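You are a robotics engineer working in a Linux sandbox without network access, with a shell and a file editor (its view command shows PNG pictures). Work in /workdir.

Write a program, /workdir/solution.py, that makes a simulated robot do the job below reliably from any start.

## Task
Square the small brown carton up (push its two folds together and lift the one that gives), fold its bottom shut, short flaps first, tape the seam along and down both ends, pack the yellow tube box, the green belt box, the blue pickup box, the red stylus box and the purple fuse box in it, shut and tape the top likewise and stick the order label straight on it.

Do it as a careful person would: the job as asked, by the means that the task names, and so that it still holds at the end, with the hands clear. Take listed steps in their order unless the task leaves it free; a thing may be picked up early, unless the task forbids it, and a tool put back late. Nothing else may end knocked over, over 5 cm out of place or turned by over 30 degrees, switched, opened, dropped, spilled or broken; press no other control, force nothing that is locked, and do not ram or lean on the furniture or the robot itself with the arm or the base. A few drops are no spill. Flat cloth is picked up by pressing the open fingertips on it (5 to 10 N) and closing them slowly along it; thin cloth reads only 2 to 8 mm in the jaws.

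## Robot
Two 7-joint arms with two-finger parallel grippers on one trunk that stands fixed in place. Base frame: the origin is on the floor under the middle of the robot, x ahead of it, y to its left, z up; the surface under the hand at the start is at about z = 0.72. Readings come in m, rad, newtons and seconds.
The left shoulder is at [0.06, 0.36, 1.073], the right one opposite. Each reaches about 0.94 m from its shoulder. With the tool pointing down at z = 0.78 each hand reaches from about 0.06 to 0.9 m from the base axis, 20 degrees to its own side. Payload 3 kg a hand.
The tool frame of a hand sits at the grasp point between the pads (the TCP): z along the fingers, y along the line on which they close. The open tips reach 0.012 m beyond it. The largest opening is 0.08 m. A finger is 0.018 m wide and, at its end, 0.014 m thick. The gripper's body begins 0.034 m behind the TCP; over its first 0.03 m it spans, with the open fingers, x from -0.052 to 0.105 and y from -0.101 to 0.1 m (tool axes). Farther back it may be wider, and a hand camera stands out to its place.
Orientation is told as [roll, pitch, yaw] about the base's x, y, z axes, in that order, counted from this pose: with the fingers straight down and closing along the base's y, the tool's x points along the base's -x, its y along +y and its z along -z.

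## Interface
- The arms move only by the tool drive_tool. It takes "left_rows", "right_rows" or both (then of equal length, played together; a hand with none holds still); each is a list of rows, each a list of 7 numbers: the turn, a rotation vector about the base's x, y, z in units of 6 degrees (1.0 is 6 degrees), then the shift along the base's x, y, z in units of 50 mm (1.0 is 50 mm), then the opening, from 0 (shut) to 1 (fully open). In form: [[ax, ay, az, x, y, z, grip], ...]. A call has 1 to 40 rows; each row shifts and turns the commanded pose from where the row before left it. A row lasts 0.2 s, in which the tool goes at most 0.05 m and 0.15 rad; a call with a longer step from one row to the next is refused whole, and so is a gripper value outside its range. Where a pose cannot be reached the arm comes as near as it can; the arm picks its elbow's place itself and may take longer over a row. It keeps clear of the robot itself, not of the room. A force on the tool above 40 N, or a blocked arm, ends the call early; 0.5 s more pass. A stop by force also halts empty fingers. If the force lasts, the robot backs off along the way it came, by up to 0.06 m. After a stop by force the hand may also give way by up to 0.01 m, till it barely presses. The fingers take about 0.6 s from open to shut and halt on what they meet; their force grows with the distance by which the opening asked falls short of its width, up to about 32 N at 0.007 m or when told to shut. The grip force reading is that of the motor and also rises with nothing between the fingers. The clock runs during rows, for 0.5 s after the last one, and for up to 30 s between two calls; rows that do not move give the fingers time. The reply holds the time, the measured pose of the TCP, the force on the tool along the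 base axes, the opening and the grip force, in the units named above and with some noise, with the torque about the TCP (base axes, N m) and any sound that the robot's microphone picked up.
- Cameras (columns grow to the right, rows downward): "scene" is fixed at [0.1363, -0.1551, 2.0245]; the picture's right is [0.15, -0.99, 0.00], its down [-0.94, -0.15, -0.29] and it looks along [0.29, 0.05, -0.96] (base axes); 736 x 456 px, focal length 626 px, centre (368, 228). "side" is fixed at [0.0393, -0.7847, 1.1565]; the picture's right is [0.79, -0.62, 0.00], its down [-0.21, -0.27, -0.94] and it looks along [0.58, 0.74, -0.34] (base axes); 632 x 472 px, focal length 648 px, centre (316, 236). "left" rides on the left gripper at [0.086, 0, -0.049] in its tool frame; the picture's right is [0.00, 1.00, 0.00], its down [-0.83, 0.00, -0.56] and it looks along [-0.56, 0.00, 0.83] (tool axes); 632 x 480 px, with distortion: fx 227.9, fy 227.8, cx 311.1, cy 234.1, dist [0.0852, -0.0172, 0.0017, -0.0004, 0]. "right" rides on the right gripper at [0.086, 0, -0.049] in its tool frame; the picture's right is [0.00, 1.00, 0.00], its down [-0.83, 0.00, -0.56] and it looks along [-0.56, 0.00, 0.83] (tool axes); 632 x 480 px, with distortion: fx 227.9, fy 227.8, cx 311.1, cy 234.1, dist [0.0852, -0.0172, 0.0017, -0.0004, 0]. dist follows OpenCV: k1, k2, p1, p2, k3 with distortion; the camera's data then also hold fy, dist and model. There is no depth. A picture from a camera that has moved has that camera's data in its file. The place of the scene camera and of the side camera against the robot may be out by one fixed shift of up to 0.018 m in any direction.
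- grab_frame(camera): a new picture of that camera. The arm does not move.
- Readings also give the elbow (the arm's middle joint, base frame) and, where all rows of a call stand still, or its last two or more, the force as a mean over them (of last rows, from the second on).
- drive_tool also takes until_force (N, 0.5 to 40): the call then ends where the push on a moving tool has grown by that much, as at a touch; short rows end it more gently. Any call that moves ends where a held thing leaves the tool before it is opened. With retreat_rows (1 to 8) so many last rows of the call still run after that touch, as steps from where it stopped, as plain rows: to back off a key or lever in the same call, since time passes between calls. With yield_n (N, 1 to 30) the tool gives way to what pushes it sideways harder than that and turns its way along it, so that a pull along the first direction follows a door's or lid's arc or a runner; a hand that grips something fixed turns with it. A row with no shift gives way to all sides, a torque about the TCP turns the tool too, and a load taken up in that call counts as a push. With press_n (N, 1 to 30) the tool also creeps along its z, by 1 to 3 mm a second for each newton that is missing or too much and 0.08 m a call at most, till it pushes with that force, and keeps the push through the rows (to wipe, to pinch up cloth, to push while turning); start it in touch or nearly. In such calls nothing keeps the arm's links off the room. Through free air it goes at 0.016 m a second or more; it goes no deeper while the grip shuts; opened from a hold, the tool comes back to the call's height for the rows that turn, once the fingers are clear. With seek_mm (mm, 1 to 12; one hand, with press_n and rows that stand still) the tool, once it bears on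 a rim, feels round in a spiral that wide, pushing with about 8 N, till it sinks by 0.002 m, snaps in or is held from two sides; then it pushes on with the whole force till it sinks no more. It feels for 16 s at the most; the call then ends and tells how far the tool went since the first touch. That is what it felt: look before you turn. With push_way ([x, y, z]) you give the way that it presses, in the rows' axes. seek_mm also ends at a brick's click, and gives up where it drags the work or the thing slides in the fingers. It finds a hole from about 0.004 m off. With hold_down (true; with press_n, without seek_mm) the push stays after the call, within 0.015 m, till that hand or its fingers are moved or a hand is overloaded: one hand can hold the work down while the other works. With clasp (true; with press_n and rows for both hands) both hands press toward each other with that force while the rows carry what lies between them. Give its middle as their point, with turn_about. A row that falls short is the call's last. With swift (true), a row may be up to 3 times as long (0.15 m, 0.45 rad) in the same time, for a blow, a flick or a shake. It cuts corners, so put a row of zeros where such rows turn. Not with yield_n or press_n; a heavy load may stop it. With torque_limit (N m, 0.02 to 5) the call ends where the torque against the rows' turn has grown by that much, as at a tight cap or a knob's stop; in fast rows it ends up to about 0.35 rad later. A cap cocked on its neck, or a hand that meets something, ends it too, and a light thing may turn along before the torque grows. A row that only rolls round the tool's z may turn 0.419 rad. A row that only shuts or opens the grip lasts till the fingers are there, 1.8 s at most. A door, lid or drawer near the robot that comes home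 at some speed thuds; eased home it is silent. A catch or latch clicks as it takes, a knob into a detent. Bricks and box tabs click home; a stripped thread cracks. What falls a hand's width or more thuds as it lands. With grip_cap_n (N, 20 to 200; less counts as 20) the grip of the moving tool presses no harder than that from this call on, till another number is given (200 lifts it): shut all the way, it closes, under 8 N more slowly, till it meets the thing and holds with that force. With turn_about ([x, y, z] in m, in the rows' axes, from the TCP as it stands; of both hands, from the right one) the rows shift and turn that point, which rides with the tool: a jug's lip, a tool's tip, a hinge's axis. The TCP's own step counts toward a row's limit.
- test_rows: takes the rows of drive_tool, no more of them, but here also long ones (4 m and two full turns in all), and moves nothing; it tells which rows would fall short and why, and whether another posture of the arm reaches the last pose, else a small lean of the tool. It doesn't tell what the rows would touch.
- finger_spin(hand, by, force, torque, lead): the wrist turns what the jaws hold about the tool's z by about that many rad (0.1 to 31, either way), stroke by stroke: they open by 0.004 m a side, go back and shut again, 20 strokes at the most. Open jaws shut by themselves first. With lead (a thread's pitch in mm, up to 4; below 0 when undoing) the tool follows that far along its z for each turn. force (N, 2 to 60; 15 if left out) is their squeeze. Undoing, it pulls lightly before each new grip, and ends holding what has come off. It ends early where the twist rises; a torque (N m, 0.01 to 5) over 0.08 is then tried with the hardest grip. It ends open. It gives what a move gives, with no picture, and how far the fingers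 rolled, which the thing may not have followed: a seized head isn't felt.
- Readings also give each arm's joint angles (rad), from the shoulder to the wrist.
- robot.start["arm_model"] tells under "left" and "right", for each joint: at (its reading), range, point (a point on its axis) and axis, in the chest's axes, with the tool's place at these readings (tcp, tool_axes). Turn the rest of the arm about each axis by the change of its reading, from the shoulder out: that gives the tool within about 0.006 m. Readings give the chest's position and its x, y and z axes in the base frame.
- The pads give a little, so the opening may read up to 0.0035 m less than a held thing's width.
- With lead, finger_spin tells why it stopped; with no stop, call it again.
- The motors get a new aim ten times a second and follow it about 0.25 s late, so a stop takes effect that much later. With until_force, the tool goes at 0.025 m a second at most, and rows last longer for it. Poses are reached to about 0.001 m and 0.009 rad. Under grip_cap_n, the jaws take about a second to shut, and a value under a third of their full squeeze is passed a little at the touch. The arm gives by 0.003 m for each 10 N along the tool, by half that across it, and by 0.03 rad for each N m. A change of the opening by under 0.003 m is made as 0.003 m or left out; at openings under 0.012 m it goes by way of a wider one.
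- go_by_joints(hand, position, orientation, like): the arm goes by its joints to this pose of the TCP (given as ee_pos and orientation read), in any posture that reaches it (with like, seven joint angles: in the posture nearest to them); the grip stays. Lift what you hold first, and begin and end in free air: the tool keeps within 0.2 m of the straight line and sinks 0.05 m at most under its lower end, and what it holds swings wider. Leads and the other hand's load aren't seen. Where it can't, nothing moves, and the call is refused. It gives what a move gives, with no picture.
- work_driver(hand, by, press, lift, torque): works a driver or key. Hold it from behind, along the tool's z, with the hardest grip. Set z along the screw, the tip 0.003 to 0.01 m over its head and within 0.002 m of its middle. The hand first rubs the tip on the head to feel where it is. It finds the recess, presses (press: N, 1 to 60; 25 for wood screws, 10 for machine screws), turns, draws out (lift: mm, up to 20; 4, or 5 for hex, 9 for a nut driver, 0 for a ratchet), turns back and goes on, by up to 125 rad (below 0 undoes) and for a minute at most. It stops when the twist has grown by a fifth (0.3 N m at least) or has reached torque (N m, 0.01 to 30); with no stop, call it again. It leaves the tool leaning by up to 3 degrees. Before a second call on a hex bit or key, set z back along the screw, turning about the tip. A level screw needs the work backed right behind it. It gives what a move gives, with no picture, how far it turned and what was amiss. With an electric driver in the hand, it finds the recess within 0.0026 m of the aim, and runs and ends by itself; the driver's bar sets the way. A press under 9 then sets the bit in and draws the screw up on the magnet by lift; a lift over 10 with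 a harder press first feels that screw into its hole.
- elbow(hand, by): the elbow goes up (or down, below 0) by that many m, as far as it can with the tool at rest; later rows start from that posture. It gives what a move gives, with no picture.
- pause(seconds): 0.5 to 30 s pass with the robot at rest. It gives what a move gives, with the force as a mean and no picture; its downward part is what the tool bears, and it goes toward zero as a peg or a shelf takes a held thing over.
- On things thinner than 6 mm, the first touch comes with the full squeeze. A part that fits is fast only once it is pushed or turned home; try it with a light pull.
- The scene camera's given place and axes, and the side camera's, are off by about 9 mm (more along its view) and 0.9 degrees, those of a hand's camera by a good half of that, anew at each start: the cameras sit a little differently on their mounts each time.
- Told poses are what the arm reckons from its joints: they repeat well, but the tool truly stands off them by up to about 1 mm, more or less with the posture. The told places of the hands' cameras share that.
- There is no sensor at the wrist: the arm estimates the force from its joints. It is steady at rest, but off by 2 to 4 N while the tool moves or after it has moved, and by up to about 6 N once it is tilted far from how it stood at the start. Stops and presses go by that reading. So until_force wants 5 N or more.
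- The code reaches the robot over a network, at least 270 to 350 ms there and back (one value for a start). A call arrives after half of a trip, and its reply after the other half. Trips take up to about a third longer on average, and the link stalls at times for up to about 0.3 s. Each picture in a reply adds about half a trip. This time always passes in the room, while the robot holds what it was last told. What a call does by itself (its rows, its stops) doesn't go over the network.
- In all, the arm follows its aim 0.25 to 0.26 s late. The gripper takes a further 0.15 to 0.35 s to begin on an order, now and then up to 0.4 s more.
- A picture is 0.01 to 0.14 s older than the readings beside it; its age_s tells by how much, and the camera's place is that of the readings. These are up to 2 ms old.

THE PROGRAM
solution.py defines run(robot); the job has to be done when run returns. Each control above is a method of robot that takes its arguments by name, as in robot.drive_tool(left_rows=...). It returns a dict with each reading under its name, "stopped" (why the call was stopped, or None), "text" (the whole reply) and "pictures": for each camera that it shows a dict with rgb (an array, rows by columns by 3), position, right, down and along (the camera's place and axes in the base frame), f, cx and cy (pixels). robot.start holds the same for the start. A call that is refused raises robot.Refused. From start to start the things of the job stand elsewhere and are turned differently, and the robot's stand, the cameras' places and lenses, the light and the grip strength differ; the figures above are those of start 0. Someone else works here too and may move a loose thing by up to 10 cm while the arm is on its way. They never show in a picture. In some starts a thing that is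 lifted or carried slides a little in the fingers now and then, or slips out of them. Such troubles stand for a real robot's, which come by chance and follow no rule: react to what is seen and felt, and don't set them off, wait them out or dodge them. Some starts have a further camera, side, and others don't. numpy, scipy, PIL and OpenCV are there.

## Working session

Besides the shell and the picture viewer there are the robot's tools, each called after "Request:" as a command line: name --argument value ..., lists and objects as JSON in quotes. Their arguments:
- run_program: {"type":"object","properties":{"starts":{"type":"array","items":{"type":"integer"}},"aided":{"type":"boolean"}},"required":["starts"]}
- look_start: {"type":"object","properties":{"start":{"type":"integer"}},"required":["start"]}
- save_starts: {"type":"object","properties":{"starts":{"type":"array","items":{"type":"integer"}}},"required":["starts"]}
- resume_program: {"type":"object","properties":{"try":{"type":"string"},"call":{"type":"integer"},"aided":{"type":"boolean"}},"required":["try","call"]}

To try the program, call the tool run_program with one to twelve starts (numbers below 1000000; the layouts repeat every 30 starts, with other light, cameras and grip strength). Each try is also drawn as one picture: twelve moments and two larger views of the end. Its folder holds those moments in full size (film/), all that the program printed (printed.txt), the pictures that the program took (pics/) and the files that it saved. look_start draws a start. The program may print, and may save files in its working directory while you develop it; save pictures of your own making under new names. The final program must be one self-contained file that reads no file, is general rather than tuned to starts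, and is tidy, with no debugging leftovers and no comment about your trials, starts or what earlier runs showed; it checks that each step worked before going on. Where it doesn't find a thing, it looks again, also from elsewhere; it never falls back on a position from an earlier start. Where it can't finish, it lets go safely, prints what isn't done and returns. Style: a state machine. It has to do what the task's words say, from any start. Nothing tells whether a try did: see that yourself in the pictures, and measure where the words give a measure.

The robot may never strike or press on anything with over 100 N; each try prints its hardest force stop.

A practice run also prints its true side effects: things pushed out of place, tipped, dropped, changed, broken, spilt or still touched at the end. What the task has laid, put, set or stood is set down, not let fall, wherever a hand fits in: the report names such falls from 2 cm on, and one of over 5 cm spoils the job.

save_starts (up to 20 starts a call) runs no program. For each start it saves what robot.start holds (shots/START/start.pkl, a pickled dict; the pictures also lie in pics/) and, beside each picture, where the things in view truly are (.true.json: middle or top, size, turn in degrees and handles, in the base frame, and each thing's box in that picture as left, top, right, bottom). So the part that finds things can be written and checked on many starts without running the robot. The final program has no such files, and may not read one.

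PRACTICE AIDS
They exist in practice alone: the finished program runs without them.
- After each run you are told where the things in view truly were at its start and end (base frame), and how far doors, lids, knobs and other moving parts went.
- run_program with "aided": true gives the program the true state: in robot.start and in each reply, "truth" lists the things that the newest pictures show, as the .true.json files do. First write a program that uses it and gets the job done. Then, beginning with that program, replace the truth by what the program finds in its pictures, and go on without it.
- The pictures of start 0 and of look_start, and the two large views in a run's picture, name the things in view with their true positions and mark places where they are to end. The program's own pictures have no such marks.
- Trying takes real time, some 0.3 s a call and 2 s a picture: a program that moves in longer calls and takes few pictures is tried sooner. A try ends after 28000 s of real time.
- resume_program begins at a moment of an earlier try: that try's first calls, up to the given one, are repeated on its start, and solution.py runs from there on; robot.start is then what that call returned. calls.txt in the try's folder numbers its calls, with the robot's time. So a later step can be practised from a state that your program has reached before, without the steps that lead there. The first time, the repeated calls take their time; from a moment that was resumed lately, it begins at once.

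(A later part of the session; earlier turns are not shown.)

View /workdir/v/a.png

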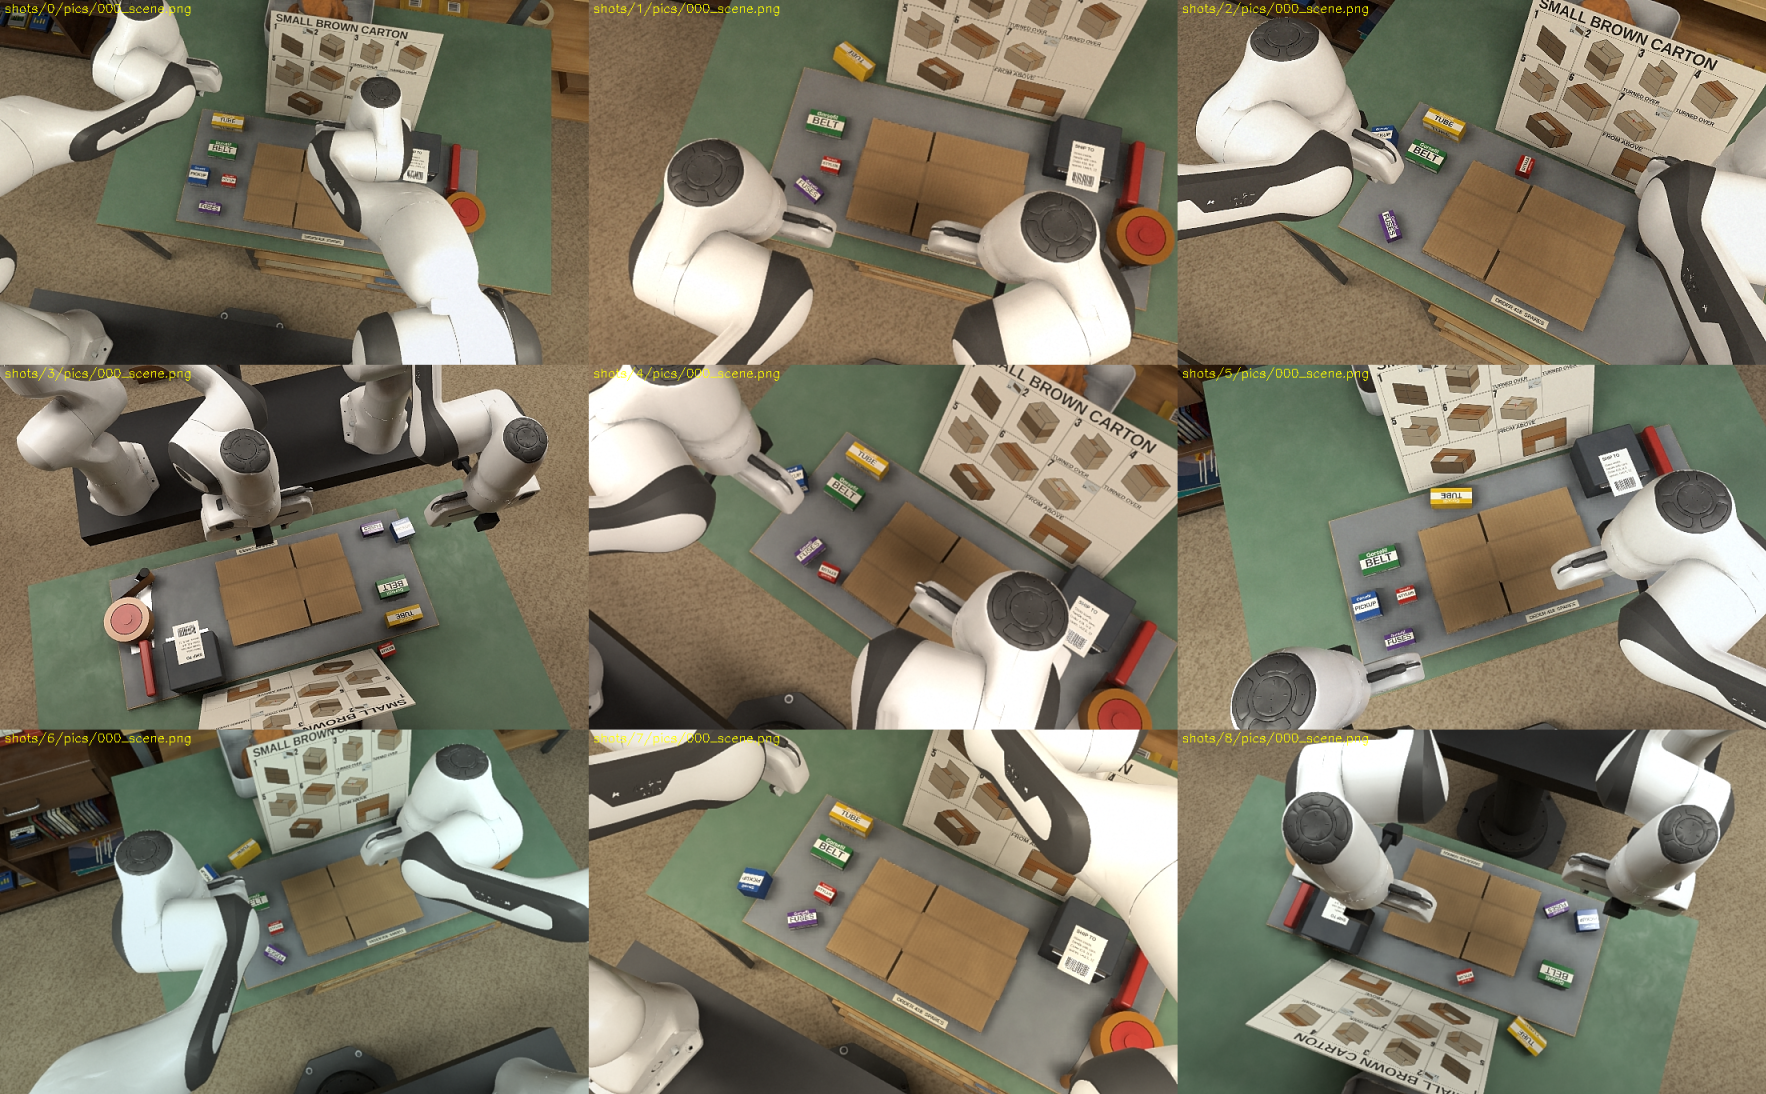

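View /workdir/v/b.png

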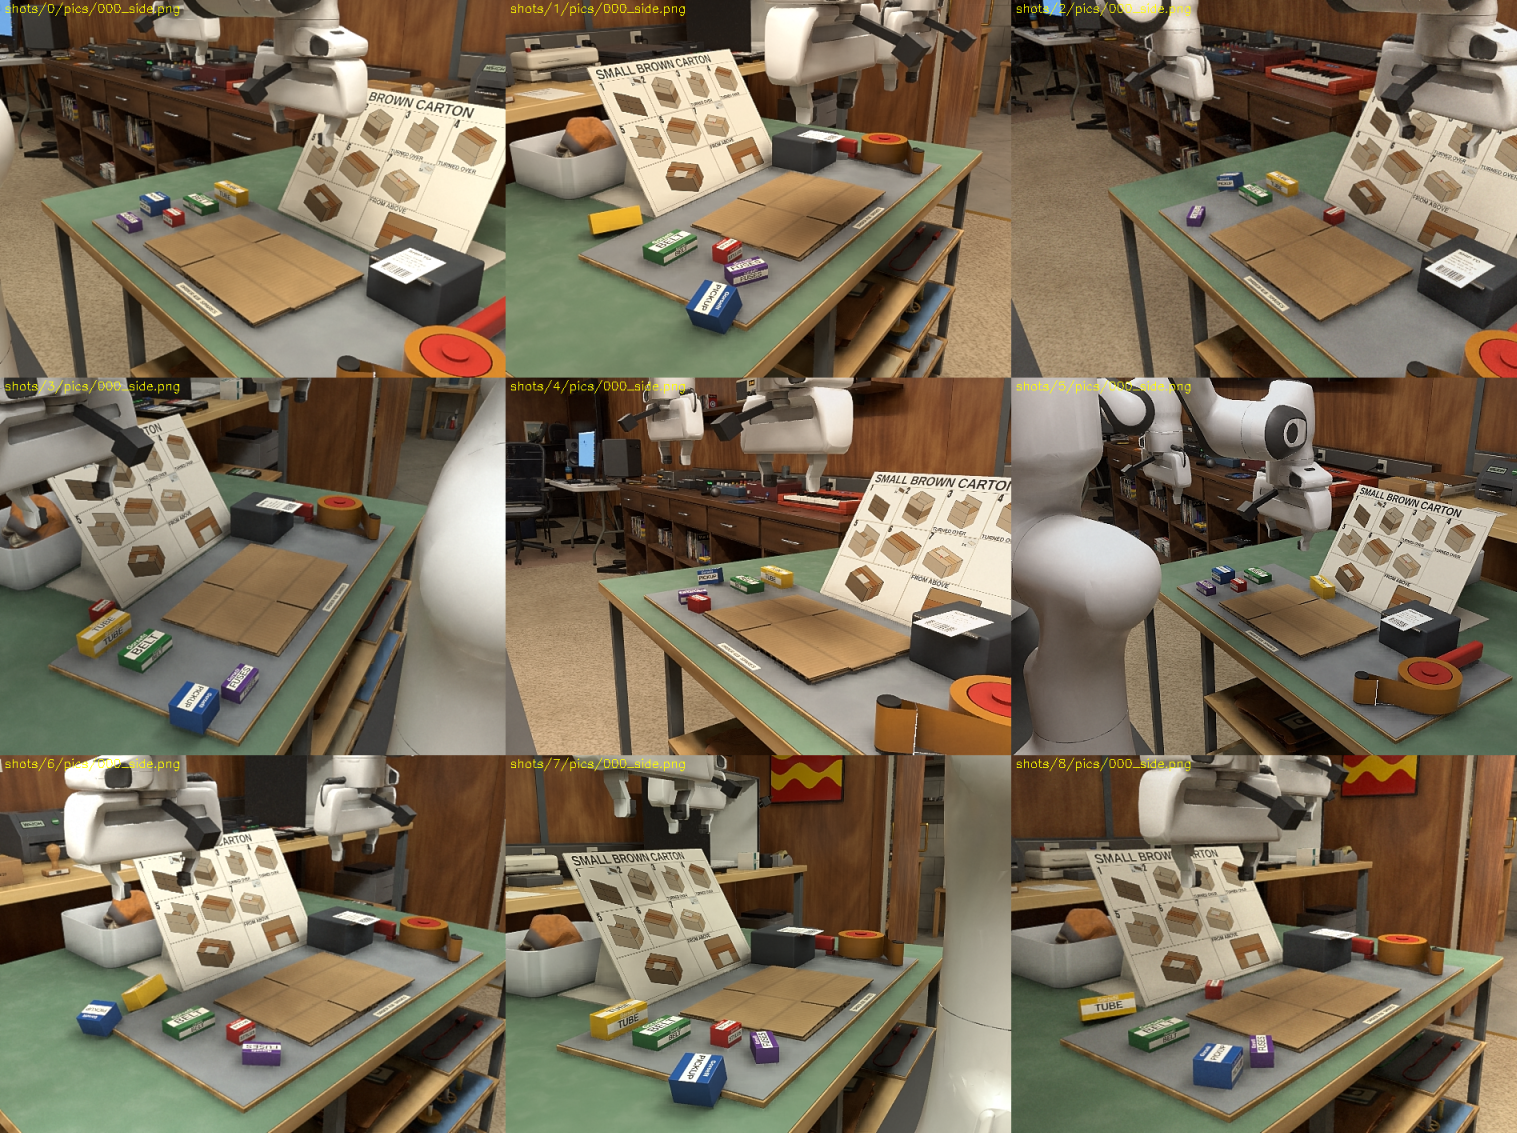

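```bash
cd /workdir; cat > tools/tab.py <<'E'
import json,glob,pickle
names={}
for s in range(30):
    T={}
    for c in ['scene','right','left','side']:
        for t in json.load(open(f'shots/{s}/pics/000_{c}.true.json'))['things']:
            T.setdefault(t['name'],t)
    for n in T: names.setdefault(n,[]).append((s,T[n]))
print(list(names))
for n,L in names.items():
    if 'wall' in n or 'flap' in n or 'inside' in n: 
        print(n,len(L),L[0]); continue
    if n in ('green belt box','purple fuse box','red stylus box','yellow tube box','blue pickup box'):
        print(n,len(L),set(tuple(t['size']) for s,t in L)); print('  ',' | '.join(f"{s}:{t['centre']} {t['yaw']:.0f} t{t['tilt']}" for s,t in L)); continue
    print(n,len(L),set(tuple(t['size']) for s,t in L))
    print('  ',' | '.join(f"{s}:{t['centre']} {t['yaw']:.1f}" for s,t in L))
E
python3 tools/tab.py
```

```text
['small brown carton', 'yellow tube box', 'small brown carton inside', 'green belt box', 'blue pickup box', 'red stylus box', 'purple fuse box', 'order label', 'small brown carton back wall', 'small brown carton back top flap', 'small brown carton right wall', 'small brown carton right top flap', 'packing job board', 'small brown carton back bottom flap', 'small brown carton right bottom flap', 'label feeder', 'small brown carton front bottom flap', 'small brown carton left bottom flap', 'small brown carton left wall', 'red tape gun', 'small brown carton front top flap', 'carton leaflet', 'small brown carton left top flap']
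small brown carton 30 {(0.2, 0.086, 0.004)}
   0:[0.528, -0.084, 0.732] -90.0 | 1:[0.635, 0.118, 0.732] -90.0 | 2:[0.635, 0.068, 0.732] -90.0 | 3:[0.435, 0.068, 0.732] -90.0 | 4:[0.602, -0.055, 0.732] -91.0 | 5:[0.635, 0.018, 0.732] -90.0 | 6:[0.635, -0.082, 0.732] -90.0 | 7:[0.432, 0.067, 0.732] -90.0 | 8:[0.575, 0.065, 0.732] -90.0 | 9:[0.535, -0.082, 0.732] -90.0 | 10:[0.577, -0.035, 0.732] -91.0 | 11:[0.485, 0.018, 0.732] -90.0 | 12:[0.578, 0.109, 0.732] -91.0 | 13:[0.585, 0.018, 0.732] -90.0 | 14:[0.485, -0.032, 0.732] -90.0 | 15:[0.532, 0.12, 0.732] -90.0 | 16:[0.585, 0.118, 0.732] -90.0 | 17:[0.533, 0.059, 0.732] -90.0 | 18:[0.485, -0.082, 0.732] -90.0 | 19:[0.485, 0.068, 0.732] -90.0 | 20:[0.485, 0.118, 0.732] -90.0 | 21:[0.577, 0.06, 0.732] -91.0 | 22:[0.535, 0.068, 0.732] -90.0 | 23:[0.435, 0.018, 0.732] -90.0 | 24:[0.635, 0.018, 0.732] -90.0 | 25:[0.435, 0.018, 0.732] -90.0 | 26:[0.535, 0.118, 0.732] -90.0 | 27:[0.485, 0.068, 0.732] -90.0 | 28:[0.635, -0.032, 0.732] -90.0 | 29:[0.58, 0.057, 0.732] -90.0
yellow tube box 30 {(0.085, 0.034, 0.034)}
   0:[0.679, 0.102, 0.747] -90 t0 | 1:[0.857, 0.286, 0.742] 63 t23 | 2:[0.785, 0.255, 0.747] -90 t0 | 3:[0.585, 0.255, 0.747] -90 t0 | 4:[0.735, 0.155, 0.747] -90 t0 | 5:[0.79, 0.027, 0.747] 74 t0 | 6:[0.854, 0.085, 0.742] 112 t23 | 7:[0.583, 0.253, 0.747] -90 t0 | 8:[0.799, 0.231, 0.742] -114 t20 | 9:[0.685, 0.105, 0.747] -90 t0 | 10:[0.729, 0.151, 0.747] -91 t0 | 11:[0.717, 0.206, 0.742] 170 t7 | 12:[0.73, 0.295, 0.747] -91 t0 | 13:[0.735, 0.205, 0.747] -90 t0 | 14:[0.718, 0.145, 0.737] -92 t0 | 15:[0.681, 0.308, 0.747] -90 t0 | 16:[0.735, 0.305, 0.747] -90 t0 | 17:[0.764, 0.254, 0.737] 95 t90 | 18:[0.635, 0.105, 0.747] -90 t0 | 19:[0.635, 0.255, 0.747] -90 t0 | 20:[0.635, 0.305, 0.747] -90 t0 | 21:[0.731, 0.245, 0.747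] -91 t0 | 22:[0.685, 0.255, 0.747] -90 t0 | 23:[0.585, 0.205, 0.747] -90 t0 | 24:[0.785, 0.205, 0.747] -90 t0 | 25:[0.585, 0.205, 0.747] -90 t0 | 26:[0.685, 0.305, 0.747] -90 t0 | 27:[0.72, 0.23, 0.737] 48 t0 | 28:[0.785, 0.155, 0.747] -90 t0 | 29:[0.729, 0.245, 0.747] -90 t0
small brown carton inside 30 (0, {'name': 'small brown carton inside', 'top': [0.491, -0.084, 0.801], 'size': [0.188, 0.123], 'yaw': -90.0})
green belt box 30 {(0.075, 0.045, 0.022)}
   0:[0.599, 0.103, 0.741] -90 t0 | 1:[0.705, 0.305, 0.741] -90 t0 | 2:[0.705, 0.255, 0.741] -90 t0 | 3:[0.505, 0.255, 0.741] -90 t0 | 4:[0.655, 0.155, 0.741] -90 t0 | 5:[0.705, 0.205, 0.741] -90 t0 | 6:[0.705, 0.105, 0.741] -90 t0 | 7:[0.503, 0.254, 0.741] -90 t0 | 8:[0.646, 0.252, 0.741] -90 t0 | 9:[0.767, 0.079, 0.736] 135 t7 | 10:[0.649, 0.152, 0.741] -91 t0 | 11:[0.555, 0.205, 0.741] -90 t0 | 12:[0.65, 0.296, 0.741] -91 t0 | 13:[0.655, 0.205, 0.741] -90 t0 | 14:[0.555, 0.155, 0.741] -90 t0 | 15:[0.601, 0.308, 0.741] -90 t0 | 16:[0.813, 0.267, 0.736] -33 t7 | 17:[0.602, 0.246, 0.741] -90 t0 | 18:[0.555, 0.105, 0.741] -90 t0 | 19:[0.716, 0.251, 0.731] 174 t0 | 20:[0.555, 0.305, 0.741] -90 t0 | 21:[0.726, 0.069, 0.741] 80 t0 | 22:[0.605, 0.255, 0.741] -90 t0 | 23:[0.505, 0.205, 0.741] -90 t0 | 24:[0.705, 0.205, 0.741] -90 t0 | 25:[0.505, 0.205, 0.741] -90 t0 | 26:[0.605, 0.305, 0.741] -90 t0 | 27:[0.555, 0.255, 0.741] -90 t0 | 28:[0.863, 0.125, 0.736] -25 t7 | 29:[0.649, 0.245, 0.741] -90 t0
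blue pickup box 30 {(0.048, 0.048, 0.034)}
   0:[0.514, 0.148, 0.747] -90 t0 | 1:[0.538, 0.398, 0.745] 97 t20 | 2:[0.698, 0.353, 0.744] -65 t14 | 3:[0.366, 0.329, 0.747] 95 t0 | 4:[0.614, 0.253, 0.744] -42 t13 | 5:[0.62, 0.25, 0.747] -90 t0 | 6:[0.819, 0.2, 0.745] 20 t16 | 7:[0.37, 0.354, 0.744] 102 t15 | 8:[0.502, 0.283, 0.747] -66 t0 | 9:[0.504, 0.203, 0.744] -12 t15 | 10:[0.659, 0.252, 0.743] -4 t16 | 11:[0.501, 0.305, 0.743] -91 t17 | 12:[0.566, 0.342, 0.747] -91 t0 | 13:[0.433, 0.165, 0.745] 136 t14 | 14:[0.47, 0.2, 0.747] -90 t0 | 15:[0.424, 0.383, 0.747] 166 t0 | 16:[0.455, 0.404, 0.743] 2 t18 | 17:[0.517, 0.291, 0.747] -90 t0 | 18:[0.4, 0.169, 0.747] -16 t0 | 19:[0.39, 0.348, 0.745] 95 t21 | 20:[0.47, 0.35, 0.747] -90 t0 | 21:[0.501, 0.32, 0.747] 0 t0 | 22:[0.466, 0.323, 0.747] -180 t0 | 23:[0.325, 0.288, 0.747] 151 t0 | 24:[0.807, 0.302, 0.744] 14 t16 | 25:[0.42, 0.25, 0.747] -90 t0 | 26:[0.469, 0.373, 0.747] 79 t0 | 27:[0.427, 0.356, 0.743] -5 t15 | 28:[0.507, 0.206, 0.747] 81 t0 | 29:[0.444, 0.322, 0.747] -173 t0
red stylus box 30 {(0.036, 0.03, 0.026)}
   0:[0.513, 0.068, 0.743] -90 t0 | 1:[0.62, 0.27, 0.743] -90 t0 | 2:[0.774, 0.062, 0.743] -176 t0 | 3:[0.651, 0.192, 0.733] 96 t0 | 4:[0.501, 0.077, 0.743] 102 t0 | 5:[0.62, 0.17, 0.743] -90 t0 | 6:[0.62, 0.07, 0.743] -90 t0 | 7:[0.418, 0.219, 0.743] -90 t0 | 8:[0.722, 0.056, 0.743] -55 t0 | 9:[0.691, -0.089, 0.743] -75 t0 | 10:[0.719, 0.0, 0.743] -103 t0 | 11:[0.47, 0.17, 0.743] -90 t0 | 12:[0.727, 0.093, 0.743] -122 t0 | 13:[0.815, 0.149, 0.733] -68 t0 | 14:[0.386, 0.094, 0.743] -18 t0 | 15:[0.516, 0.272, 0.743] -90 t0 | 16:[0.57, 0.27, 0.743] -90 t0 | 17:[0.518, 0.211, 0.743] -90 t0 | 18:[0.719, 0.081, 0.733] -126 t0 | 19:[0.64, -0.009, 0.743] 28 t0 | 20:[0.47, 0.27, 0.743] -90 t0 | 21:[0.565, 0.213, 0.743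] -91 t0 | 22:[0.687, 0.085, 0.743] -159 t0 | 23:[0.42, 0.17, 0.743] -90 t0 | 24:[0.777, 0.012, 0.743] 10 t0 | 25:[0.42, 0.17, 0.743] -90 t0 | 26:[0.759, 0.277, 0.733] 56 t0 | 27:[0.47, 0.22, 0.743] -90 t0 | 28:[0.8, -0.042, 0.743] -170 t0 | 29:[0.564, 0.21, 0.743] -90 t0
purple fuse box 30 {(0.055, 0.03, 0.022)}
   0:[0.434, 0.104, 0.741] -90 t0 | 1:[0.562, 0.3, 0.741] -116 t0 | 2:[0.539, 0.242, 0.741] -132 t0 | 3:[0.34, 0.255, 0.741] -90 t0 | 4:[0.514, 0.135, 0.741] -13 t0 | 5:[0.54, 0.205, 0.741] -90 t0 | 6:[0.554, 0.093, 0.741] 40 t0 | 7:[0.351, 0.231, 0.741] -52 t0 | 8:[0.496, 0.207, 0.741] -49 t0 | 9:[0.44, 0.105, 0.741] -90 t0 | 10:[0.519, 0.133, 0.741] -72 t0 | 11:[0.382, 0.168, 0.741] 24 t0 | 12:[0.485, 0.297, 0.741] -91 t0 | 13:[0.512, 0.171, 0.741] -99 t0 | 14:[0.39, 0.155, 0.741] -90 t0 | 15:[0.437, 0.265, 0.741] 22 t0 | 16:[0.518, 0.29, 0.741] 93 t0 | 17:[0.449, 0.233, 0.741] -73 t0 | 18:[0.384, 0.066, 0.741] -66 t0 | 19:[0.383, 0.217, 0.741] 101 t0 | 20:[0.39, 0.305, 0.741] -90 t0 | 21:[0.5, 0.229, 0.741] 56 t0 | 22:[0.44, 0.255, 0.741] -90 t0 | 23:[0.34, 0.205, 0.741] -90 t0 | 24:[0.564, 0.176, 0.741] -50 t0 | 25:[0.34, 0.205, 0.741] -90 t0 | 26:[0.44, 0.305, 0.741] -90 t0 | 27:[0.394, 0.201, 0.741] 161 t0 | 28:[0.533, 0.119, 0.741] -109 t0 | 29:[0.484, 0.245, 0.741] -90 t0
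order label 30 {(0.06, 0.09, 0.0)}
   0:[0.614, -0.41, 0.805] -90.0 | 1:[0.723, -0.208, 0.805] -90.0 | 2:[0.723, -0.258, 0.805] -90.0 | 3:[0.523, -0.258, 0.805] -90.0 | 4:[0.673, -0.358, 0.805] -90.0 | 5:[0.723, -0.308, 0.805] -90.0 | 6:[0.723, -0.408, 0.805] -90.0 | 7:[0.519, -0.259, 0.805] -90.0 | 8:[0.662, -0.261, 0.805] -90.0 | 9:[0.623, -0.408, 0.805] -90.0 | 10:[0.661, -0.361, 0.805] -91.0 | 11:[0.573, -0.308, 0.805] -90.0 | 12:[0.662, -0.218, 0.805] -91.0 | 13:[0.673, -0.308, 0.805] -90.0 | 14:[0.573, -0.358, 0.805] -90.0 | 15:[0.621, -0.205, 0.805] -90.0 | 16:[0.673, -0.208, 0.805] -90.0 | 17:[0.621, -0.267, 0.805] -90.0 | 18:[0.573, -0.408, 0.805] -90.0 | 19:[0.573, -0.258, 0.805] -90.0 | 20:[0.573, -0.208, 0.805] -90.0 | 21:[0.659, -0.267, 0.805] -91.0 | 22:[0.623, -0.258, 0.805] -90.0 | 23:[0.523, -0.308, 0.805] -90.0 | 24:[0.723, -0.308, 0.805] -90.0 | 25:[0.523, -0.308, 0.805] -90.0 | 26:[0.623, -0.208, 0.805] -90.0 | 27:[0.573, -0.258, 0.805] -90.0 | 28:[0.723, -0.358, 0.805] -90.0 | 29:[0.669, -0.268, 0.805] -90.0
small brown carton back wall 30 (0, {'name': 'small brown carton back wall', 'centre': [0.527, -0.219, 0.74], 'moves': 'turns', 'axis': [-1.0, 0.01, 0.0], 'pivot': [0.526, -0.319, 0.738], 'now': 178.0, 'shut_open': [90.0, 0.0], 'box': [370, 215, 419, 261]})
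small brown carton back top flap 27 (0, {'name': 'small brown carton back top flap', 'centre': [0.604, -0.22, 0.74], 'handles': [[0.63, -0.22, 0.74]], 'moves': 'turns', 'axis': [0.01, 1.0, 0.0], 'pivot': [0.57, -0.219, 0.74], 'now': 0.0, 'shut_open': [90.0, 0.0], 'box': [379, 186, 468, 228]})
small brown carton right wall 10 (0, {'name': 'small brown carton right wall', 'centre': [0.527, -0.252, 0.734], 'moves': 'turns', 'axis': [-1.0, 0.01, 0.0], 'pivot': [0.527, -0.184, 0.733], 'now': 2.0, 'shut_open': [90.0, 0.0]})
small brown carton right top flap 10 (0, {'name': 'small brown carton right top flap', 'centre': [0.6, -0.252, 0.734], 'handles': [[0.626, -0.252, 0.734]], 'moves': 'turns', 'axis': [-0.01, -1.0, 0.03], 'pivot': [0.566, -0.252, 0.734], 'now': -0.0, 'shut_open': [90.0, 0.0]})
packing job board 27 {(0.78, 0.33, 0.01)}
   0:[0.552, -0.202, 0.725] -90.0 | 1:[0.66, 0.0, 0.725] -90.0 | 3:[0.46, -0.05, 0.725] -90.0 | 4:[0.61, -0.15, 0.725] -90.0 | 5:[0.66, -0.1, 0.725] -90.0 | 6:[0.66, -0.2, 0.725] -90.0 | 7:[0.457, -0.051, 0.725] -90.0 | 9:[0.56, -0.2, 0.725] -90.0 | 10:[0.601, -0.153, 0.725] -91.0 | 11:[0.51, -0.1, 0.725] -90.0 | 12:[0.602, -0.009, 0.725] -91.0 | 13:[0.61, -0.1, 0.725] -90.0 | 14:[0.51, -0.15, 0.725] -90.0 | 15:[0.557, 0.002, 0.725] -90.0 | 16:[0.61, 0.0, 0.725] -90.0 | 17:[0.558, -0.059, 0.725] -90.0 | 18:[0.51, -0.2, 0.725] -90.0 | 19:[0.51, -0.05, 0.725] -90.0 | 20:[0.51, 0.0, 0.725] -90.0 | 21:[0.6, -0.058, 0.725] -91.0 | 22:[0.56, -0.05, 0.725] -90.0 | 23:[0.46, -0.1, 0.725] -90.0 | 24:[0.66, -0.1, 0.725] -90.0 | 25:[0.46, -0.1, 0.725] -90.0 | 26:[0.56, 0.0, 0.725] -90.0 | 27:[0.51, -0.05, 0.725] -90.0 | 29:[0.605, -0.06, 0.725] -90.0
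small brown carton back bottom flap 20 (0, {'name': 'small brown carton back bottom flap', 'centre': [0.449, -0.219, 0.74], 'handles': [[0.423, -0.251, 0.74]], 'moves': 'turns', 'axis': [-0.01, -1.0, 0.0], 'pivot': [0.484, -0.219, 0.74], 'now': 0.0, 'shut_open': [90.0, 0.0], 'box': [367, 254, 460, 300]})
small brown carton right bottom flap 14 (0, {'name': 'small brown carton right bottom flap', 'centre': [0.453, -0.251, 0.734], 'handles': [[0.427, -0.23, 0.733]], 'moves': 'turns', 'axis': [0.01, 1.0, -0.03], 'pivot': [0.487, -0.252, 0.734], 'now': -0.0, 'shut_open': [90.0, 0.0]})
label feeder 19 {(0.12, 0.118, 0.075)}
   0:[0.652, -0.41, 0.767] -90.0 | 2:[0.761, -0.258, 0.767] -90.0 | 7:[0.557, -0.259, 0.767] -90.0 | 8:[0.7, -0.261, 0.767] -90.0 | 9:[0.661, -0.408, 0.767] -90.0 | 10:[0.699, -0.362, 0.767] -91.0 | 13:[0.711, -0.308, 0.767] -90.0 | 14:[0.611, -0.358, 0.767] -90.0 | 15:[0.659, -0.205, 0.767] -90.0 | 17:[0.659, -0.266, 0.767] -90.0 | 19:[0.611, -0.258, 0.767] -90.0 | 20:[0.611, -0.208, 0.767] -90.0 | 21:[0.697, -0.268, 0.767] -91.0 | 22:[0.661, -0.258, 0.767] -90.0 | 23:[0.561, -0.308, 0.767] -90.0 | 24:[0.761, -0.308, 0.767] -90.0 | 26:[0.661, -0.208, 0.767] -90.0 | 27:[0.611, -0.258, 0.767] -90.0 | 28:[0.761, -0.358, 0.767] -90.0
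small brown carton front bottom flap 13 (1, {'name': 'small brown carton front bottom flap', 'centre': [0.557, 0.118, 0.732], 'handles': [[0.531, 0.15, 0.732]], 'moves': 'turns', 'axis': [0.0, 1.0, 0.0], 'pivot': [0.592, 0.118, 0.732], 'now': 0.0, 'shut_open': [90.0, 0.0], 'box': [321, 253, 425, 301]})
small brown carton left bottom flap 10 (1, {'name': 'small brown carton left bottom flap', 'centre': [0.561, 0.15, 0.738], 'handles': [[0.535, 0.129, 0.739]], 'moves': 'turns', 'axis': [0.0, -1.0, 0.03], 'pivot': [0.596, 0.15, 0.738], 'now': 0.0, 'shut_open': [90.0, 0.0], 'box': [321, 231, 410, 291]})
small brown carton left wall 18 (1, {'name': 'small brown carton left wall', 'centre': [0.635, 0.15, 0.738], 'moves': 'turns', 'axis': [-1.0, 0.0, 0.0], 'pivot': [0.635, 0.083, 0.739], 'now': 2.0, 'shut_open': [90.0, 0.0], 'box': [330, 185, 423, 251]})
red tape gun 5 {(0.307, 0.125, 0.058)}
   2:[0.661, -0.385, 0.759] 180.0 | 10:[0.598, -0.488, 0.759] 179.0 | 13:[0.611, -0.435, 0.759] 180.0 | 24:[0.661, -0.435, 0.759] 180.0 | 28:[0.661, -0.485, 0.759] 180.0
small brown carton front top flap 13 (3, {'name': 'small brown carton front top flap', 'centre': [0.513, 0.068, 0.732], 'handles': [[0.539, 0.068, 0.732]], 'moves': 'turns', 'axis': [0.0, -1.0, 0.0], 'pivot': [0.478, 0.068, 0.732], 'now': 0.0, 'shut_open': [90.0, 0.0], 'box': [359, 294, 453, 335]})
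carton leaflet 13 {(0.42, 0.193, 0.265)}
   7:[0.733, -0.05, 0.853] -90.0 | 8:[0.883, -0.05, 0.853] -90.0 | 11:[0.783, -0.1, 0.853] -90.0 | 13:[0.883, -0.1, 0.853] -90.0 | 14:[0.783, -0.15, 0.853] -90.0 | 15:[0.833, 0.0, 0.853] -90.0 | 20:[0.783, 0.0, 0.853] -90.0 | 21:[0.883, -0.05, 0.853] -90.0 | 22:[0.833, -0.05, 0.853] -90.0 | 23:[0.733, -0.1, 0.853] -90.0 | 25:[0.733, -0.1, 0.853] -90.0 | 26:[0.833, 0.0, 0.853] -90.0 | 27:[0.783, -0.05, 0.853] -90.0
small brown carton left top flap 11 (7, {'name': 'small brown carton left top flap', 'centre': [0.506, 0.099, 0.738], 'handles': [[0.532, 0.099, 0.738]], 'moves': 'turns', 'axis': [0.0, 1.0, -0.03], 'pivot': [0.472, 0.099, 0.738], 'now': 0.0, 'shut_open': [90.0, 0.0], 'box': [343, 161, 434, 230]})
```

```bash
cd /workdir; cat > solution.py <<'E'
import numpy as np, cv2, os, time, sys
from scipy.spatial.transform import Rotation as Rot
R0=np.diag([-1.,1.,-1.])
def run(robot):
    print(os.getcwd(), os.listdir('.'), sys.version)
    print([a for a in dir(robot) if not a.startswith('_')])
    try: print(os.listdir('/workdir'))
    except Exception as e: print(e)
    st=robot.start
    t0=time.time()
    r=robot.drive_tool(left_rows=[[0,0,0,-0.5,0.5,0.3,1]]*4,right_rows=[[0,0,0,-0.3,-0.5,0.5,1]]*4)
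    print(time.time()-t0, r['text'], list(r['pictures']), [k for k in r])
    t0=time.time()
    r=robot.grab_frame(camera='scene')
    print(time.time()-t0, r['text'], list(r['pictures']), [k for k in r])
    t0=time.time()
    r=robot.drive_tool(right_rows=[[0.5,1,0.7,0,0,0,1]]*4)
    print(time.time()-t0, r['text'], list(r['pictures']), [k for k in r])
    r=robot.test_rows(right_rows=[[0.5,1,0.7,0,0,0,1]]*4)
    print(r)
    r=robot.test_rows(right_rows=[[0,0,0,20,0,0,1]])
    print(r)
    r=robot.pause(seconds=0.5)
    print(r)
E
```

```text
(no output)
```

Request:
run_program --starts '[0]' --aided true

```text
start 0: the program ran to its end; ended at 7 s after 6 calls; force stops 0; side effects: none; picture: runs/003_start0/film.png
truly, at the start (base frame, m): small brown carton middle [0.528, -0.084, 0.732], turned -90.0 degrees; yellow tube box middle [0.679, 0.102, 0.747], turned -90.0 degrees; small brown carton inside top [0.491, -0.084, 0.801], turned -90.0 degrees; green belt box middle [0.599, 0.103, 0.741], turned -90.0 degrees; blue pickup box middle [0.514, 0.148, 0.747], turned -90.0 degrees; red stylus box middle [0.513, 0.068, 0.743], turned -90.0 degrees; purple fuse box middle [0.434, 0.104, 0.741], turned -90.0 degrees; order label middle [0.614, -0.41, 0.805], turned -90.0 degrees; small brown carton back wall middle [0.527, -0.219, 0.74], turned to 178.0 degrees (shut 90.0, open 0.0); small brown carton back top flap middle [0.604, -0.22, 0.74], turned to 0.0 degrees (shut 90.0, open 0.0); small brown carton right wall middle [0.527, -0.252, 0.734], turned to 2.0 degrees (shut 90.0, open 0.0); small brown carton right top flap middle [0.6, -0.252, 0.734], turned to -0.0 degrees (shut 90.0, open 0.0); packing job board middle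 [0.552, -0.202, 0.725], turned -90.0 degrees; small brown carton back bottom flap middle [0.449, -0.219, 0.74], turned to 0.0 degrees (shut 90.0, open 0.0); small brown carton right bottom flap middle [0.453, -0.251, 0.734], turned to -0.0 degrees (shut 90.0, open 0.0); label feeder middle [0.652, -0.41, 0.767], turned -90.0 degrees
truly, at the end (base frame, m): small brown carton middle [0.528, -0.084, 0.732], turned -90.0 degrees; yellow tube box middle [0.679, 0.102, 0.747], turned -90.0 degrees; small brown carton inside top [0.491, -0.084, 0.801], turned -90.0 degrees; green belt box middle [0.599, 0.103, 0.741], turned -90.0 degrees; blue pickup box middle [0.514, 0.148, 0.747], turned -90.0 degrees; red stylus box middle [0.513, 0.068, 0.743], turned -90.0 degrees; purple fuse box middle [0.434, 0.104, 0.741], turned -90.0 degrees; order label middle [0.614, -0.41, 0.805], turned -90.0 degrees; label feeder middle [0.652, -0.41, 0.767], turned -90.0 degrees; small brown carton right wall middle [0.527, -0.252, 0.734], turned to 2.0 degrees (shut 90.0, open 0.0); small brown carton right bottom flap middle [0.453, -0.251, 0.734], turned to -0.0 degrees (shut 90.0, open 0.0); small brown carton back wall middle [0.527, -0.219, 0.74], turned to 178.0 degrees (shut 90.0, open 0.0); small brown carton back bottom flap middle [0.449, -0.219, 0.74], turned to 0.0 degrees (shut 90.0, open 0.0); small brown carton right top flap middle [0.6, -0.252, 0.734], turned to -0.0 degrees (shut 90.0, open 0.0); small brown carton back top flap middle [0.604, -0.22, 0.74], turned to 0.0 degrees (shut 90.0, open 0.0); red tape gun middle [0.552, -0.537, 0.759], turned 180.0 degrees
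truly, parts that move: small brown carton back wall turns from 90 (shut) to 0 (open) degrees: 178 at the start, 178 to 178 on the way, 178 at the end; small brown carton back top flap turns from 90 (shut) to 0 (open) degrees: 0 at the start, 0 to 0 on the way, 0 at the end; small brown carton right wall turns from 90 (shut) to 0 (open) degrees: 2 at the start, 2 to 2 on the way, 2 at the end; small brown carton right top flap turns from 90 (shut) to 0 (open) degrees: -0 at the start, -0 to -0 on the way, -0 at the end; small brown carton back bottom flap turns from 90 (shut) to 0 (open) degrees: 0 at the start, 0 to 0 on the way, 0 at the end; small brown carton right bottom flap turns from 90 (shut) to 0 (open) degrees: -0 at the start, -0 to -0 on the way, -0 at the end
0.764]}, {'name': 'small brown carton inside', 'top': [0.491, -0.084, 0.801], 'size': [0.188, 0.123], 'yaw': -90.0}, {'name': 'green belt box', 'centre': [0.599, 0.103, 0.741], 'size': [0.075, 0.045, 0.022], 'yaw': -90.0, 'tilt': 0, 'foot_top_z': [0.73, 0.752]}, {'name': 'blue pickup box', 'centre': [0.514, 0.148, 0.747], 'size': [0.048, 0.048, 0.034], 'yaw': -90.0, 'tilt': 0, 'foot_top_z': [0.73, 0.764]}, {'name': 'red stylus box', 'centre': [0.513, 0.068, 0.743], 'size': [0.036, 0.03, 0.026], 'yaw': -90.0, 'tilt': 0, 'foot_top_z': [0.73, 0.756]}, {'name': 'purple fuse box', 'centre': [0.434, 0.104, 0.741], 'size': [0.055, 0.03, 0.022], 'yaw': -90.0, 'tilt': 0, 'foot_top_z': [0.73, 0.752]}, {'name': 'order label', 'centre': [0.614, -0.41, 0.805], 'size': [0.06, 0.09, 0.0], 'yaw': -90.0, 'tilt': 0, 'foot_top_z': [0.804, 0.806]}, {'name': 'label feeder', 'centre': [0.652, -0.41, 0.767], 'size': [0.12, 0.118, 0.075], 'yaw': -90.0, 'tilt': 0, 'foot_top_z': [0.73, 0.805]}, {'name': 'small brown carton right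 wall', 'centre': [0.527, -0.252, 0.734], 'moves': 'turns', 'axis': [-1.0, 0.01, 0.0], 'pivot': [0.527, -0.184, 0.733], 'now': 2.0, 'shut_open': [90.0, 0.0]}, {'name': 'small brown carton right bottom flap', 'centre': [0.453, -0.251, 0.734], 'handles': [[0.427, -0.23, 0.733]], 'moves': 'turns', 'axis': [0.01, 1.0, -0.03], 'pivot': [0.487, -0.252, 0.734], 'now': -0.0, 'shut_open': [90.0, 0.0]}, {'name': 'small brown carton back wall', 'centre': [0.527, -0.219, 0.74], 'moves': 'turns', 'axis': [-1.0, 0.01, 0.0], 'pivot': [0.526, -0.319, 0.738], 'now': 178.0, 'shut_open': [90.0, 0.0]}, {'name': 'small brown carton back bottom flap', 'centre': [0.449, -0.219, 0.74], 'handles': [[0.423, -0.251, 0.74]], 'moves': 'turns', 'axis': [-0.01, -1.0, 0.0], 'pivot': [0.484, -0.219, 0.74], 'now': 0.0, 'shut_open': [90.0, 0.0]}, {'name': 'small brown carton right top flap', 'centre': [0.6, -0.252, 0.734], 'handles': [[0.626, -0.252, 0.734]], 'moves': 'turns', 'axis': [-0.01, -1.0, 0.03], 'pivot': [0.566, -0.252, 0.734], 'now': -0.0, 'shut_open': [90.0, 0.0]}, {'name': 'small brown carton back top flap', 'centre': [0.604, -0.22, 0.74], 'handles': [[0.63, -0.22, 0.74]], 'moves': 'turns', 'axis': [0.01, 1.0, 0.0], 'pivot': [0.57, -0.219, 0.74], 'now': 0.0, 'shut_open': [90.0, 0.0]}, {'name': 'red tape gun', 'centre': [0.552, -0.537, 0.759], 'size': [0.307, 0.125, 0.058], 'yaw': 180.0, 'tilt': 0, 'foot_top_z': [0.73, 0.788], 'handles': [[0.645, -0.52, 0.759]]}], 'pictures': {}}
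```

```bash
cd /workdir; ls -R runs/003_start0; cut -c1-1500 runs/003_start0/printed.txt; cat runs/003_start0/calls.txt | cut -c1-300
```

```text
runs/003_start0:
calls.txt
film
film.png
pics
printed.txt
solution.py

runs/003_start0/film:
00_0s.png
01_0s.png
02_0s.png
03_3s.png
04_3s.png
05_3s.png
06_3s.png
07_3s.png
08_3s.png
09_7s.png
10_7s.png
11_7s.png

runs/003_start0/pics:
000_left.json
000_left.png
000_right.json
000_right.png
000_scene.json
000_scene.png
000_side.json
000_side.png
002_scene.json
002_scene.png
/workdir/runs/003_start0 ['.link', 'solution.py', 'printed.txt', 'pics'] 3.13.15 (main, Aug  5 2026, 12:25:43) [GCC 15.3.0]
['Refused', 'start']
['shots', 'solution.py', 'v', 'tools', 'pics', 'start0', 'runs']
9.387535095214844 t: 2.3
left_ee_pos: [0.5171, 0.2669, 1.1043]
left_orientation: [0.0, -0.002, 0.0]
left_wrist_force: [-0.5, 1.0, -0.7]
left_ft_torque: [-0.16, -0.14, 0.08]
left_gripper_width: 0.08
left_grasp_force: 0.0
left_joint angles: [0.141, -0.269, 0.056, 2.278, 0.016, 1.131, 0.188]
left_elbow: [0.055, 0.3558, 1.4001]
right_ee_pos: [0.5029, -0.3439, 1.0717]
right_orientation: [0.0, 0.0, 0.0]
right_wrist_force: [1.6, 3.3, -0.6]
right_ft_torque: [-0.46, 0.03, 0.01]
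right_gripper_width: 0.08
right_grasp_force: 0.0
right_joint angles: [0.056, -0.312, -0.019, 2.407, -0.005, 1.047, 0.042]
right_elbow: [0.0409, -0.3628, 1.3991]
left joints allow a turn about the tool's z of: [4.014, -1.92]
right joints allow a turn about the tool's z of: [2.094, -3.84]
chest position: [-0.0002, -0.0, 1.0731]
chest axes: [[1.0, 0.0, 0.0001], [0.0, 1.0, 0.0], [-0.0001, 0.0, 1.0]] [] ['stopped', 'text', 't', 'left_ee_pos', 'left_orientation', 'left_wrist_force', 'left_ft_torque', 'left_gripper_width', 'left_grasp_force', 'left_joint angles', 'left_elbow', 'right_ee_pos', 'right_orientation', 'right_wrist_force', 'right_ft_torque', 'right_gripper_width', 'right_grasp_force', 'right_joint angles', 'right_elbow', "left joints allow a turn about the tool's z of", "right joints allow a turn about the tool's z of", 'chest position', 'chest axes', 'truth', 'pictures']
2.627910614013672 taken ['scene'] ['stopped', 'text', 'taken', 'truth', 'pictures']
8.313055753707886 t: 4.5
left_ee_pos: [0.5169, 0.2669, 1.1044]
left_orientation: [0.0, -0.002, 0.0]
left_wrist_force: [-1.1, 0.6, 0.1]
left_ft_torque: [-0.06, -0.24, 0.1]
left_gripper_width: 0.08
left_grasp_force: 0.1
left_joint angles: [0.141, -0.271, 0.056, 2.279, 0.016, 1.131, 0.188]
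left_elbow: [0.055, 0.3558, 1.4001]
right_ee_pos: [0.5026, -0.3438, 1.0721]
right_orientation: [0.286, 0.374, 0.351]
right_wrist_force: [0.6, 2.7, -0.3]
right_ft_torque: [-0.25, 0.02, 0.2]
right_gripper_width: 0.08
right_grasp_force: 0.1
right_joint angles: [0.079, -0.037, -0.103, 2.068, 0.131, 1.557, -0.353]
right_elbow: [0.1311, -0.3631, 1.392]
right joints allow a turn about the tool's z of: [2.269, -3.142]
chest position: [-0.0003, -0.0, 1.0731]
chest axes: [[1.0, 0.0, 0.0002], [0.0, 1.0, 0.0], [-0.0002, 0.0, 1.0]] [] ['stopped', 'text', 't', 'left_ee_pos', 'left_orientation', 'left_wrist_force', 'left_ft_torque', 'left_gripper_width', 'left_grasp_force', 'left_joint angles', 'left_elbow', 'right_ee_pos', 'right_orientation', 'right_wrist_force', 'right_ft_torque', 'right_gripper_width', 'right_grasp_force', 'right_joint angles', 'right_elbow', "right joints allow a turn about the tool's z of", 'chest position', 'chest axes', 'truth', 'pictures']
{'stopped': None, 'text': 'every row is in reach', 'every row is in reach': '', 'truth': [{'name': 'small brown carton', 'centre': [0.528, -0.084, 0.732], 'size': [0.2, 0.086, 0.004], 'yaw': -90.0, 'tilt': 0, 'foot_top_z': [0.73, 0.733]}, {'name': 'yellow tube box', 'centre': [0.679, 0.102, 0.747], 'size': [0.085, 0.034, 0.034], 'yaw': -90.0, 'tilt': 0, 'foot_top_z': [0.73, 0.764]}, {'name': 'small brown carton inside', 'top': [0.491, -0.084, 0.801], 'size': [0.188, 0.123], 'yaw': -90.0}, {'name': 'green belt box', 'centre': [0.599, 0.103, 0.741], 'size': [0.075, 0.045, 0.022], 'yaw': -90.0, 'tilt': 0, 'foot_top_z': [0.73, 0.752]}, {'name': 'blue pickup box', 'centre': [0.514, 0.148, 0.747], 'size': [0.048, 0.048, 0.034], 'yaw': -90.0, 'tilt': 0, 'foot_top_z': [0.73, 0.764]}, {'name': 'red stylus box', 'centre': [0.513, 0.068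, 0.743], 'size': [0.036, 0.03, 0.026], 'yaw': -90.0, 'tilt': 0, 'foot_top_z': [0.73, 0.756]}, {'name': 'purple fuse box', 'centre': [0.434, 0.104, 0.741], 'size': [0.055, 0.03, 0.022], 'yaw': -90.0, 'tilt': 0, 'foot_top_z': [0.73, 0.752]}, {'name': 'order label', 'centre': [0.614, -0.41, 0.805], 'size': [0.06, 0.09, 0.0], 'yaw': -90.0, 'tilt': 0, 'foot_top_z': [0.804, 0.806]}, {'name': 'label feeder', 'centre': [0.652, -0.41, 0.767], 'size': [0.12, 0.118, 0.075], 'yaw': -90.0, 'tilt': 0, 'foot_top_z': [0.73, 0.805]}, {'name': 'small brown carton right wall', 'centre': [0.527, -0.252, 0.734], 'moves': 'turns', 'axis': [-1.0, 0.01, 0.0], 'pivot': [0.527, -
{'stopped': None, 'text': 'right hand would fall short: row 1 (row 1: the arm is stretched; short by 0.767 m and 0.0 rad; no clear posture reaches the last pose from here)', 'right hand would fall short': 'row 1 (row 1: the arm is stretched; short by 0.767 m and 0.0 rad; no clear posture reaches the last pose from here)', 'truth': [{'name': 'small brown carton', 'centre': [0.528, -0.084, 0.732], 'size': [0.2, 0.086, 0.004], 'yaw': -90.0, 'tilt': 0, 'foot_top_z': [0.73, 0.733]}, {'name': 'yellow tube box', 'centre': [0.679, 0.102, 0.747], 'size': [0.085, 0.034, 0.034], 'yaw': -90.0, 'tilt': 0, 'foot_top_z': [0.73, 0.764]}, {'name': 'small brown carton inside', 'top': [0.491, -0.084, 0.801], 'size': [0.188, 0.123], 'yaw': -90.0}, {'name': 'green belt box', 'centre': [0.599, 0.103, 0.741], 'size': [0.075, 0.045, 0.022], 'yaw': -90.0, 'tilt': 0, 'foot_top_z': [0.73, 0.752]}, {'name': 'blue pickup box', 'centre': [0.514, 0.148, 0.747], 'size': [0.048, 0.048, 0.034], 'yaw': -90.0, 'tilt': 0, 'foot_top_z': [0.73, 0.764]}, {'name': 'red stylus box', 'centre': [0.513, 0.068, 0.743], 'size': [0.036, 0.03, 0.026], 'yaw': -90.0, 'tilt':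 0, 'foot_top_z': [0.73, 0.756]}, {'name': 'purple fuse box', 'centre': [0.434, 0.104, 0.741], 'size': [0.055, 0.03, 0.022], 'yaw': -90.0, 'tilt': 0, 'foot_top_z': [0.73, 0.752]}, {'name': 'order label', 'centre': [0.614, -0.41, 0.805], 'size': [0.06, 0.09, 0.0], 'yaw': -90.0, 'tilt': 0, 'foot_top_z': [0.804, 0.806]}, {'name': 'label feeder', 'centre': [0.
{'stopped': None, 'text': 't: 6.5\nleft_ee_pos: [0.5172, 0.2669, 1.1042]\nleft_orientation: [0.0, -0.002, 0.0]\nleft_wrist_force: [0.1, 0.6, -0.2]\nleft_mean force: [0.01, 0.25, -0.44]\nleft_ft_torque: [-0.14, -0.09, 0.07]\nleft_gripper_width: 0.08\nleft_grasp_force: 0.1\nleft_joint angles: [0.141, -0.269, 0.056, 2.278, 0.016, 1.131, 0.188]\nleft_elbow: [0.055, 0.3558, 1.4001]\nright_ee_pos: [0.5029, -0.3439, 1.0718]\nright_orientation: [0.284, 0.373, 0.349]\nright_wrist_force: [0.0, 3.2, 0.1]\nright_mean force: [0.0, 3.12, 0.06]\nright_ft_torque: [-0.34, 0.02, 0.19]\nright_gripper_width: 0.08\nright_grasp_force: 0.2\nright_joint angles: [0.079, -0.037, -0.101, 2.068, 0.131, 1.557, -0.349]\nright_elbow: [0.1311, -0.3631, 1.392]\nchest position: [-0.0001, -0.0, 1.0731]\nchest axes: [[1.0, 0.0, 0.0], [0.0, 1.0, 0.0], [0.0, 0.0, 1.0]]', 't': 6.5, 'left_ee_pos': [0.5172, 0.2669, 1.1042], 'left_orientation': [0.0, -0.002, 0.0], 'left_wrist_force': [0.1, 0.6, -0.2], 'left_mean force': [0.01, 0.25, -0.44], 'left_ft_torque': [-0.14, -0.09, 0.07], 'left_gripper_width': 0.08, 'left_grasp_force': 0.1, 'left_joint angles': [0.141, -0.269, 0.056, 2.278, 0.016, 1.131, 0.188], 'left_elbow': [0.055, 0.3558, 1.4001], 'right_ee_pos': [0.5029, -0.3439, 1.0718], 'right_orientation': [0.284, 0.373, 0.349], 'right_wrist_force': [0.0, 3.2, 0.1], 'right_mean force': [0.0, 3.12, 0.06], 'right_ft_torque': [-0.34, 0.02, 0.19], 'right_gripper_width':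 0.08, 'right_grasp_force': 0.2, 'right_joint angles':
1 2.3 s drive_tool
2 2.6 s grab_frame
3 4.5 s drive_tool
4 4.8 s test_rows
5 5.2 s test_rows
6 6.5 s pause
```

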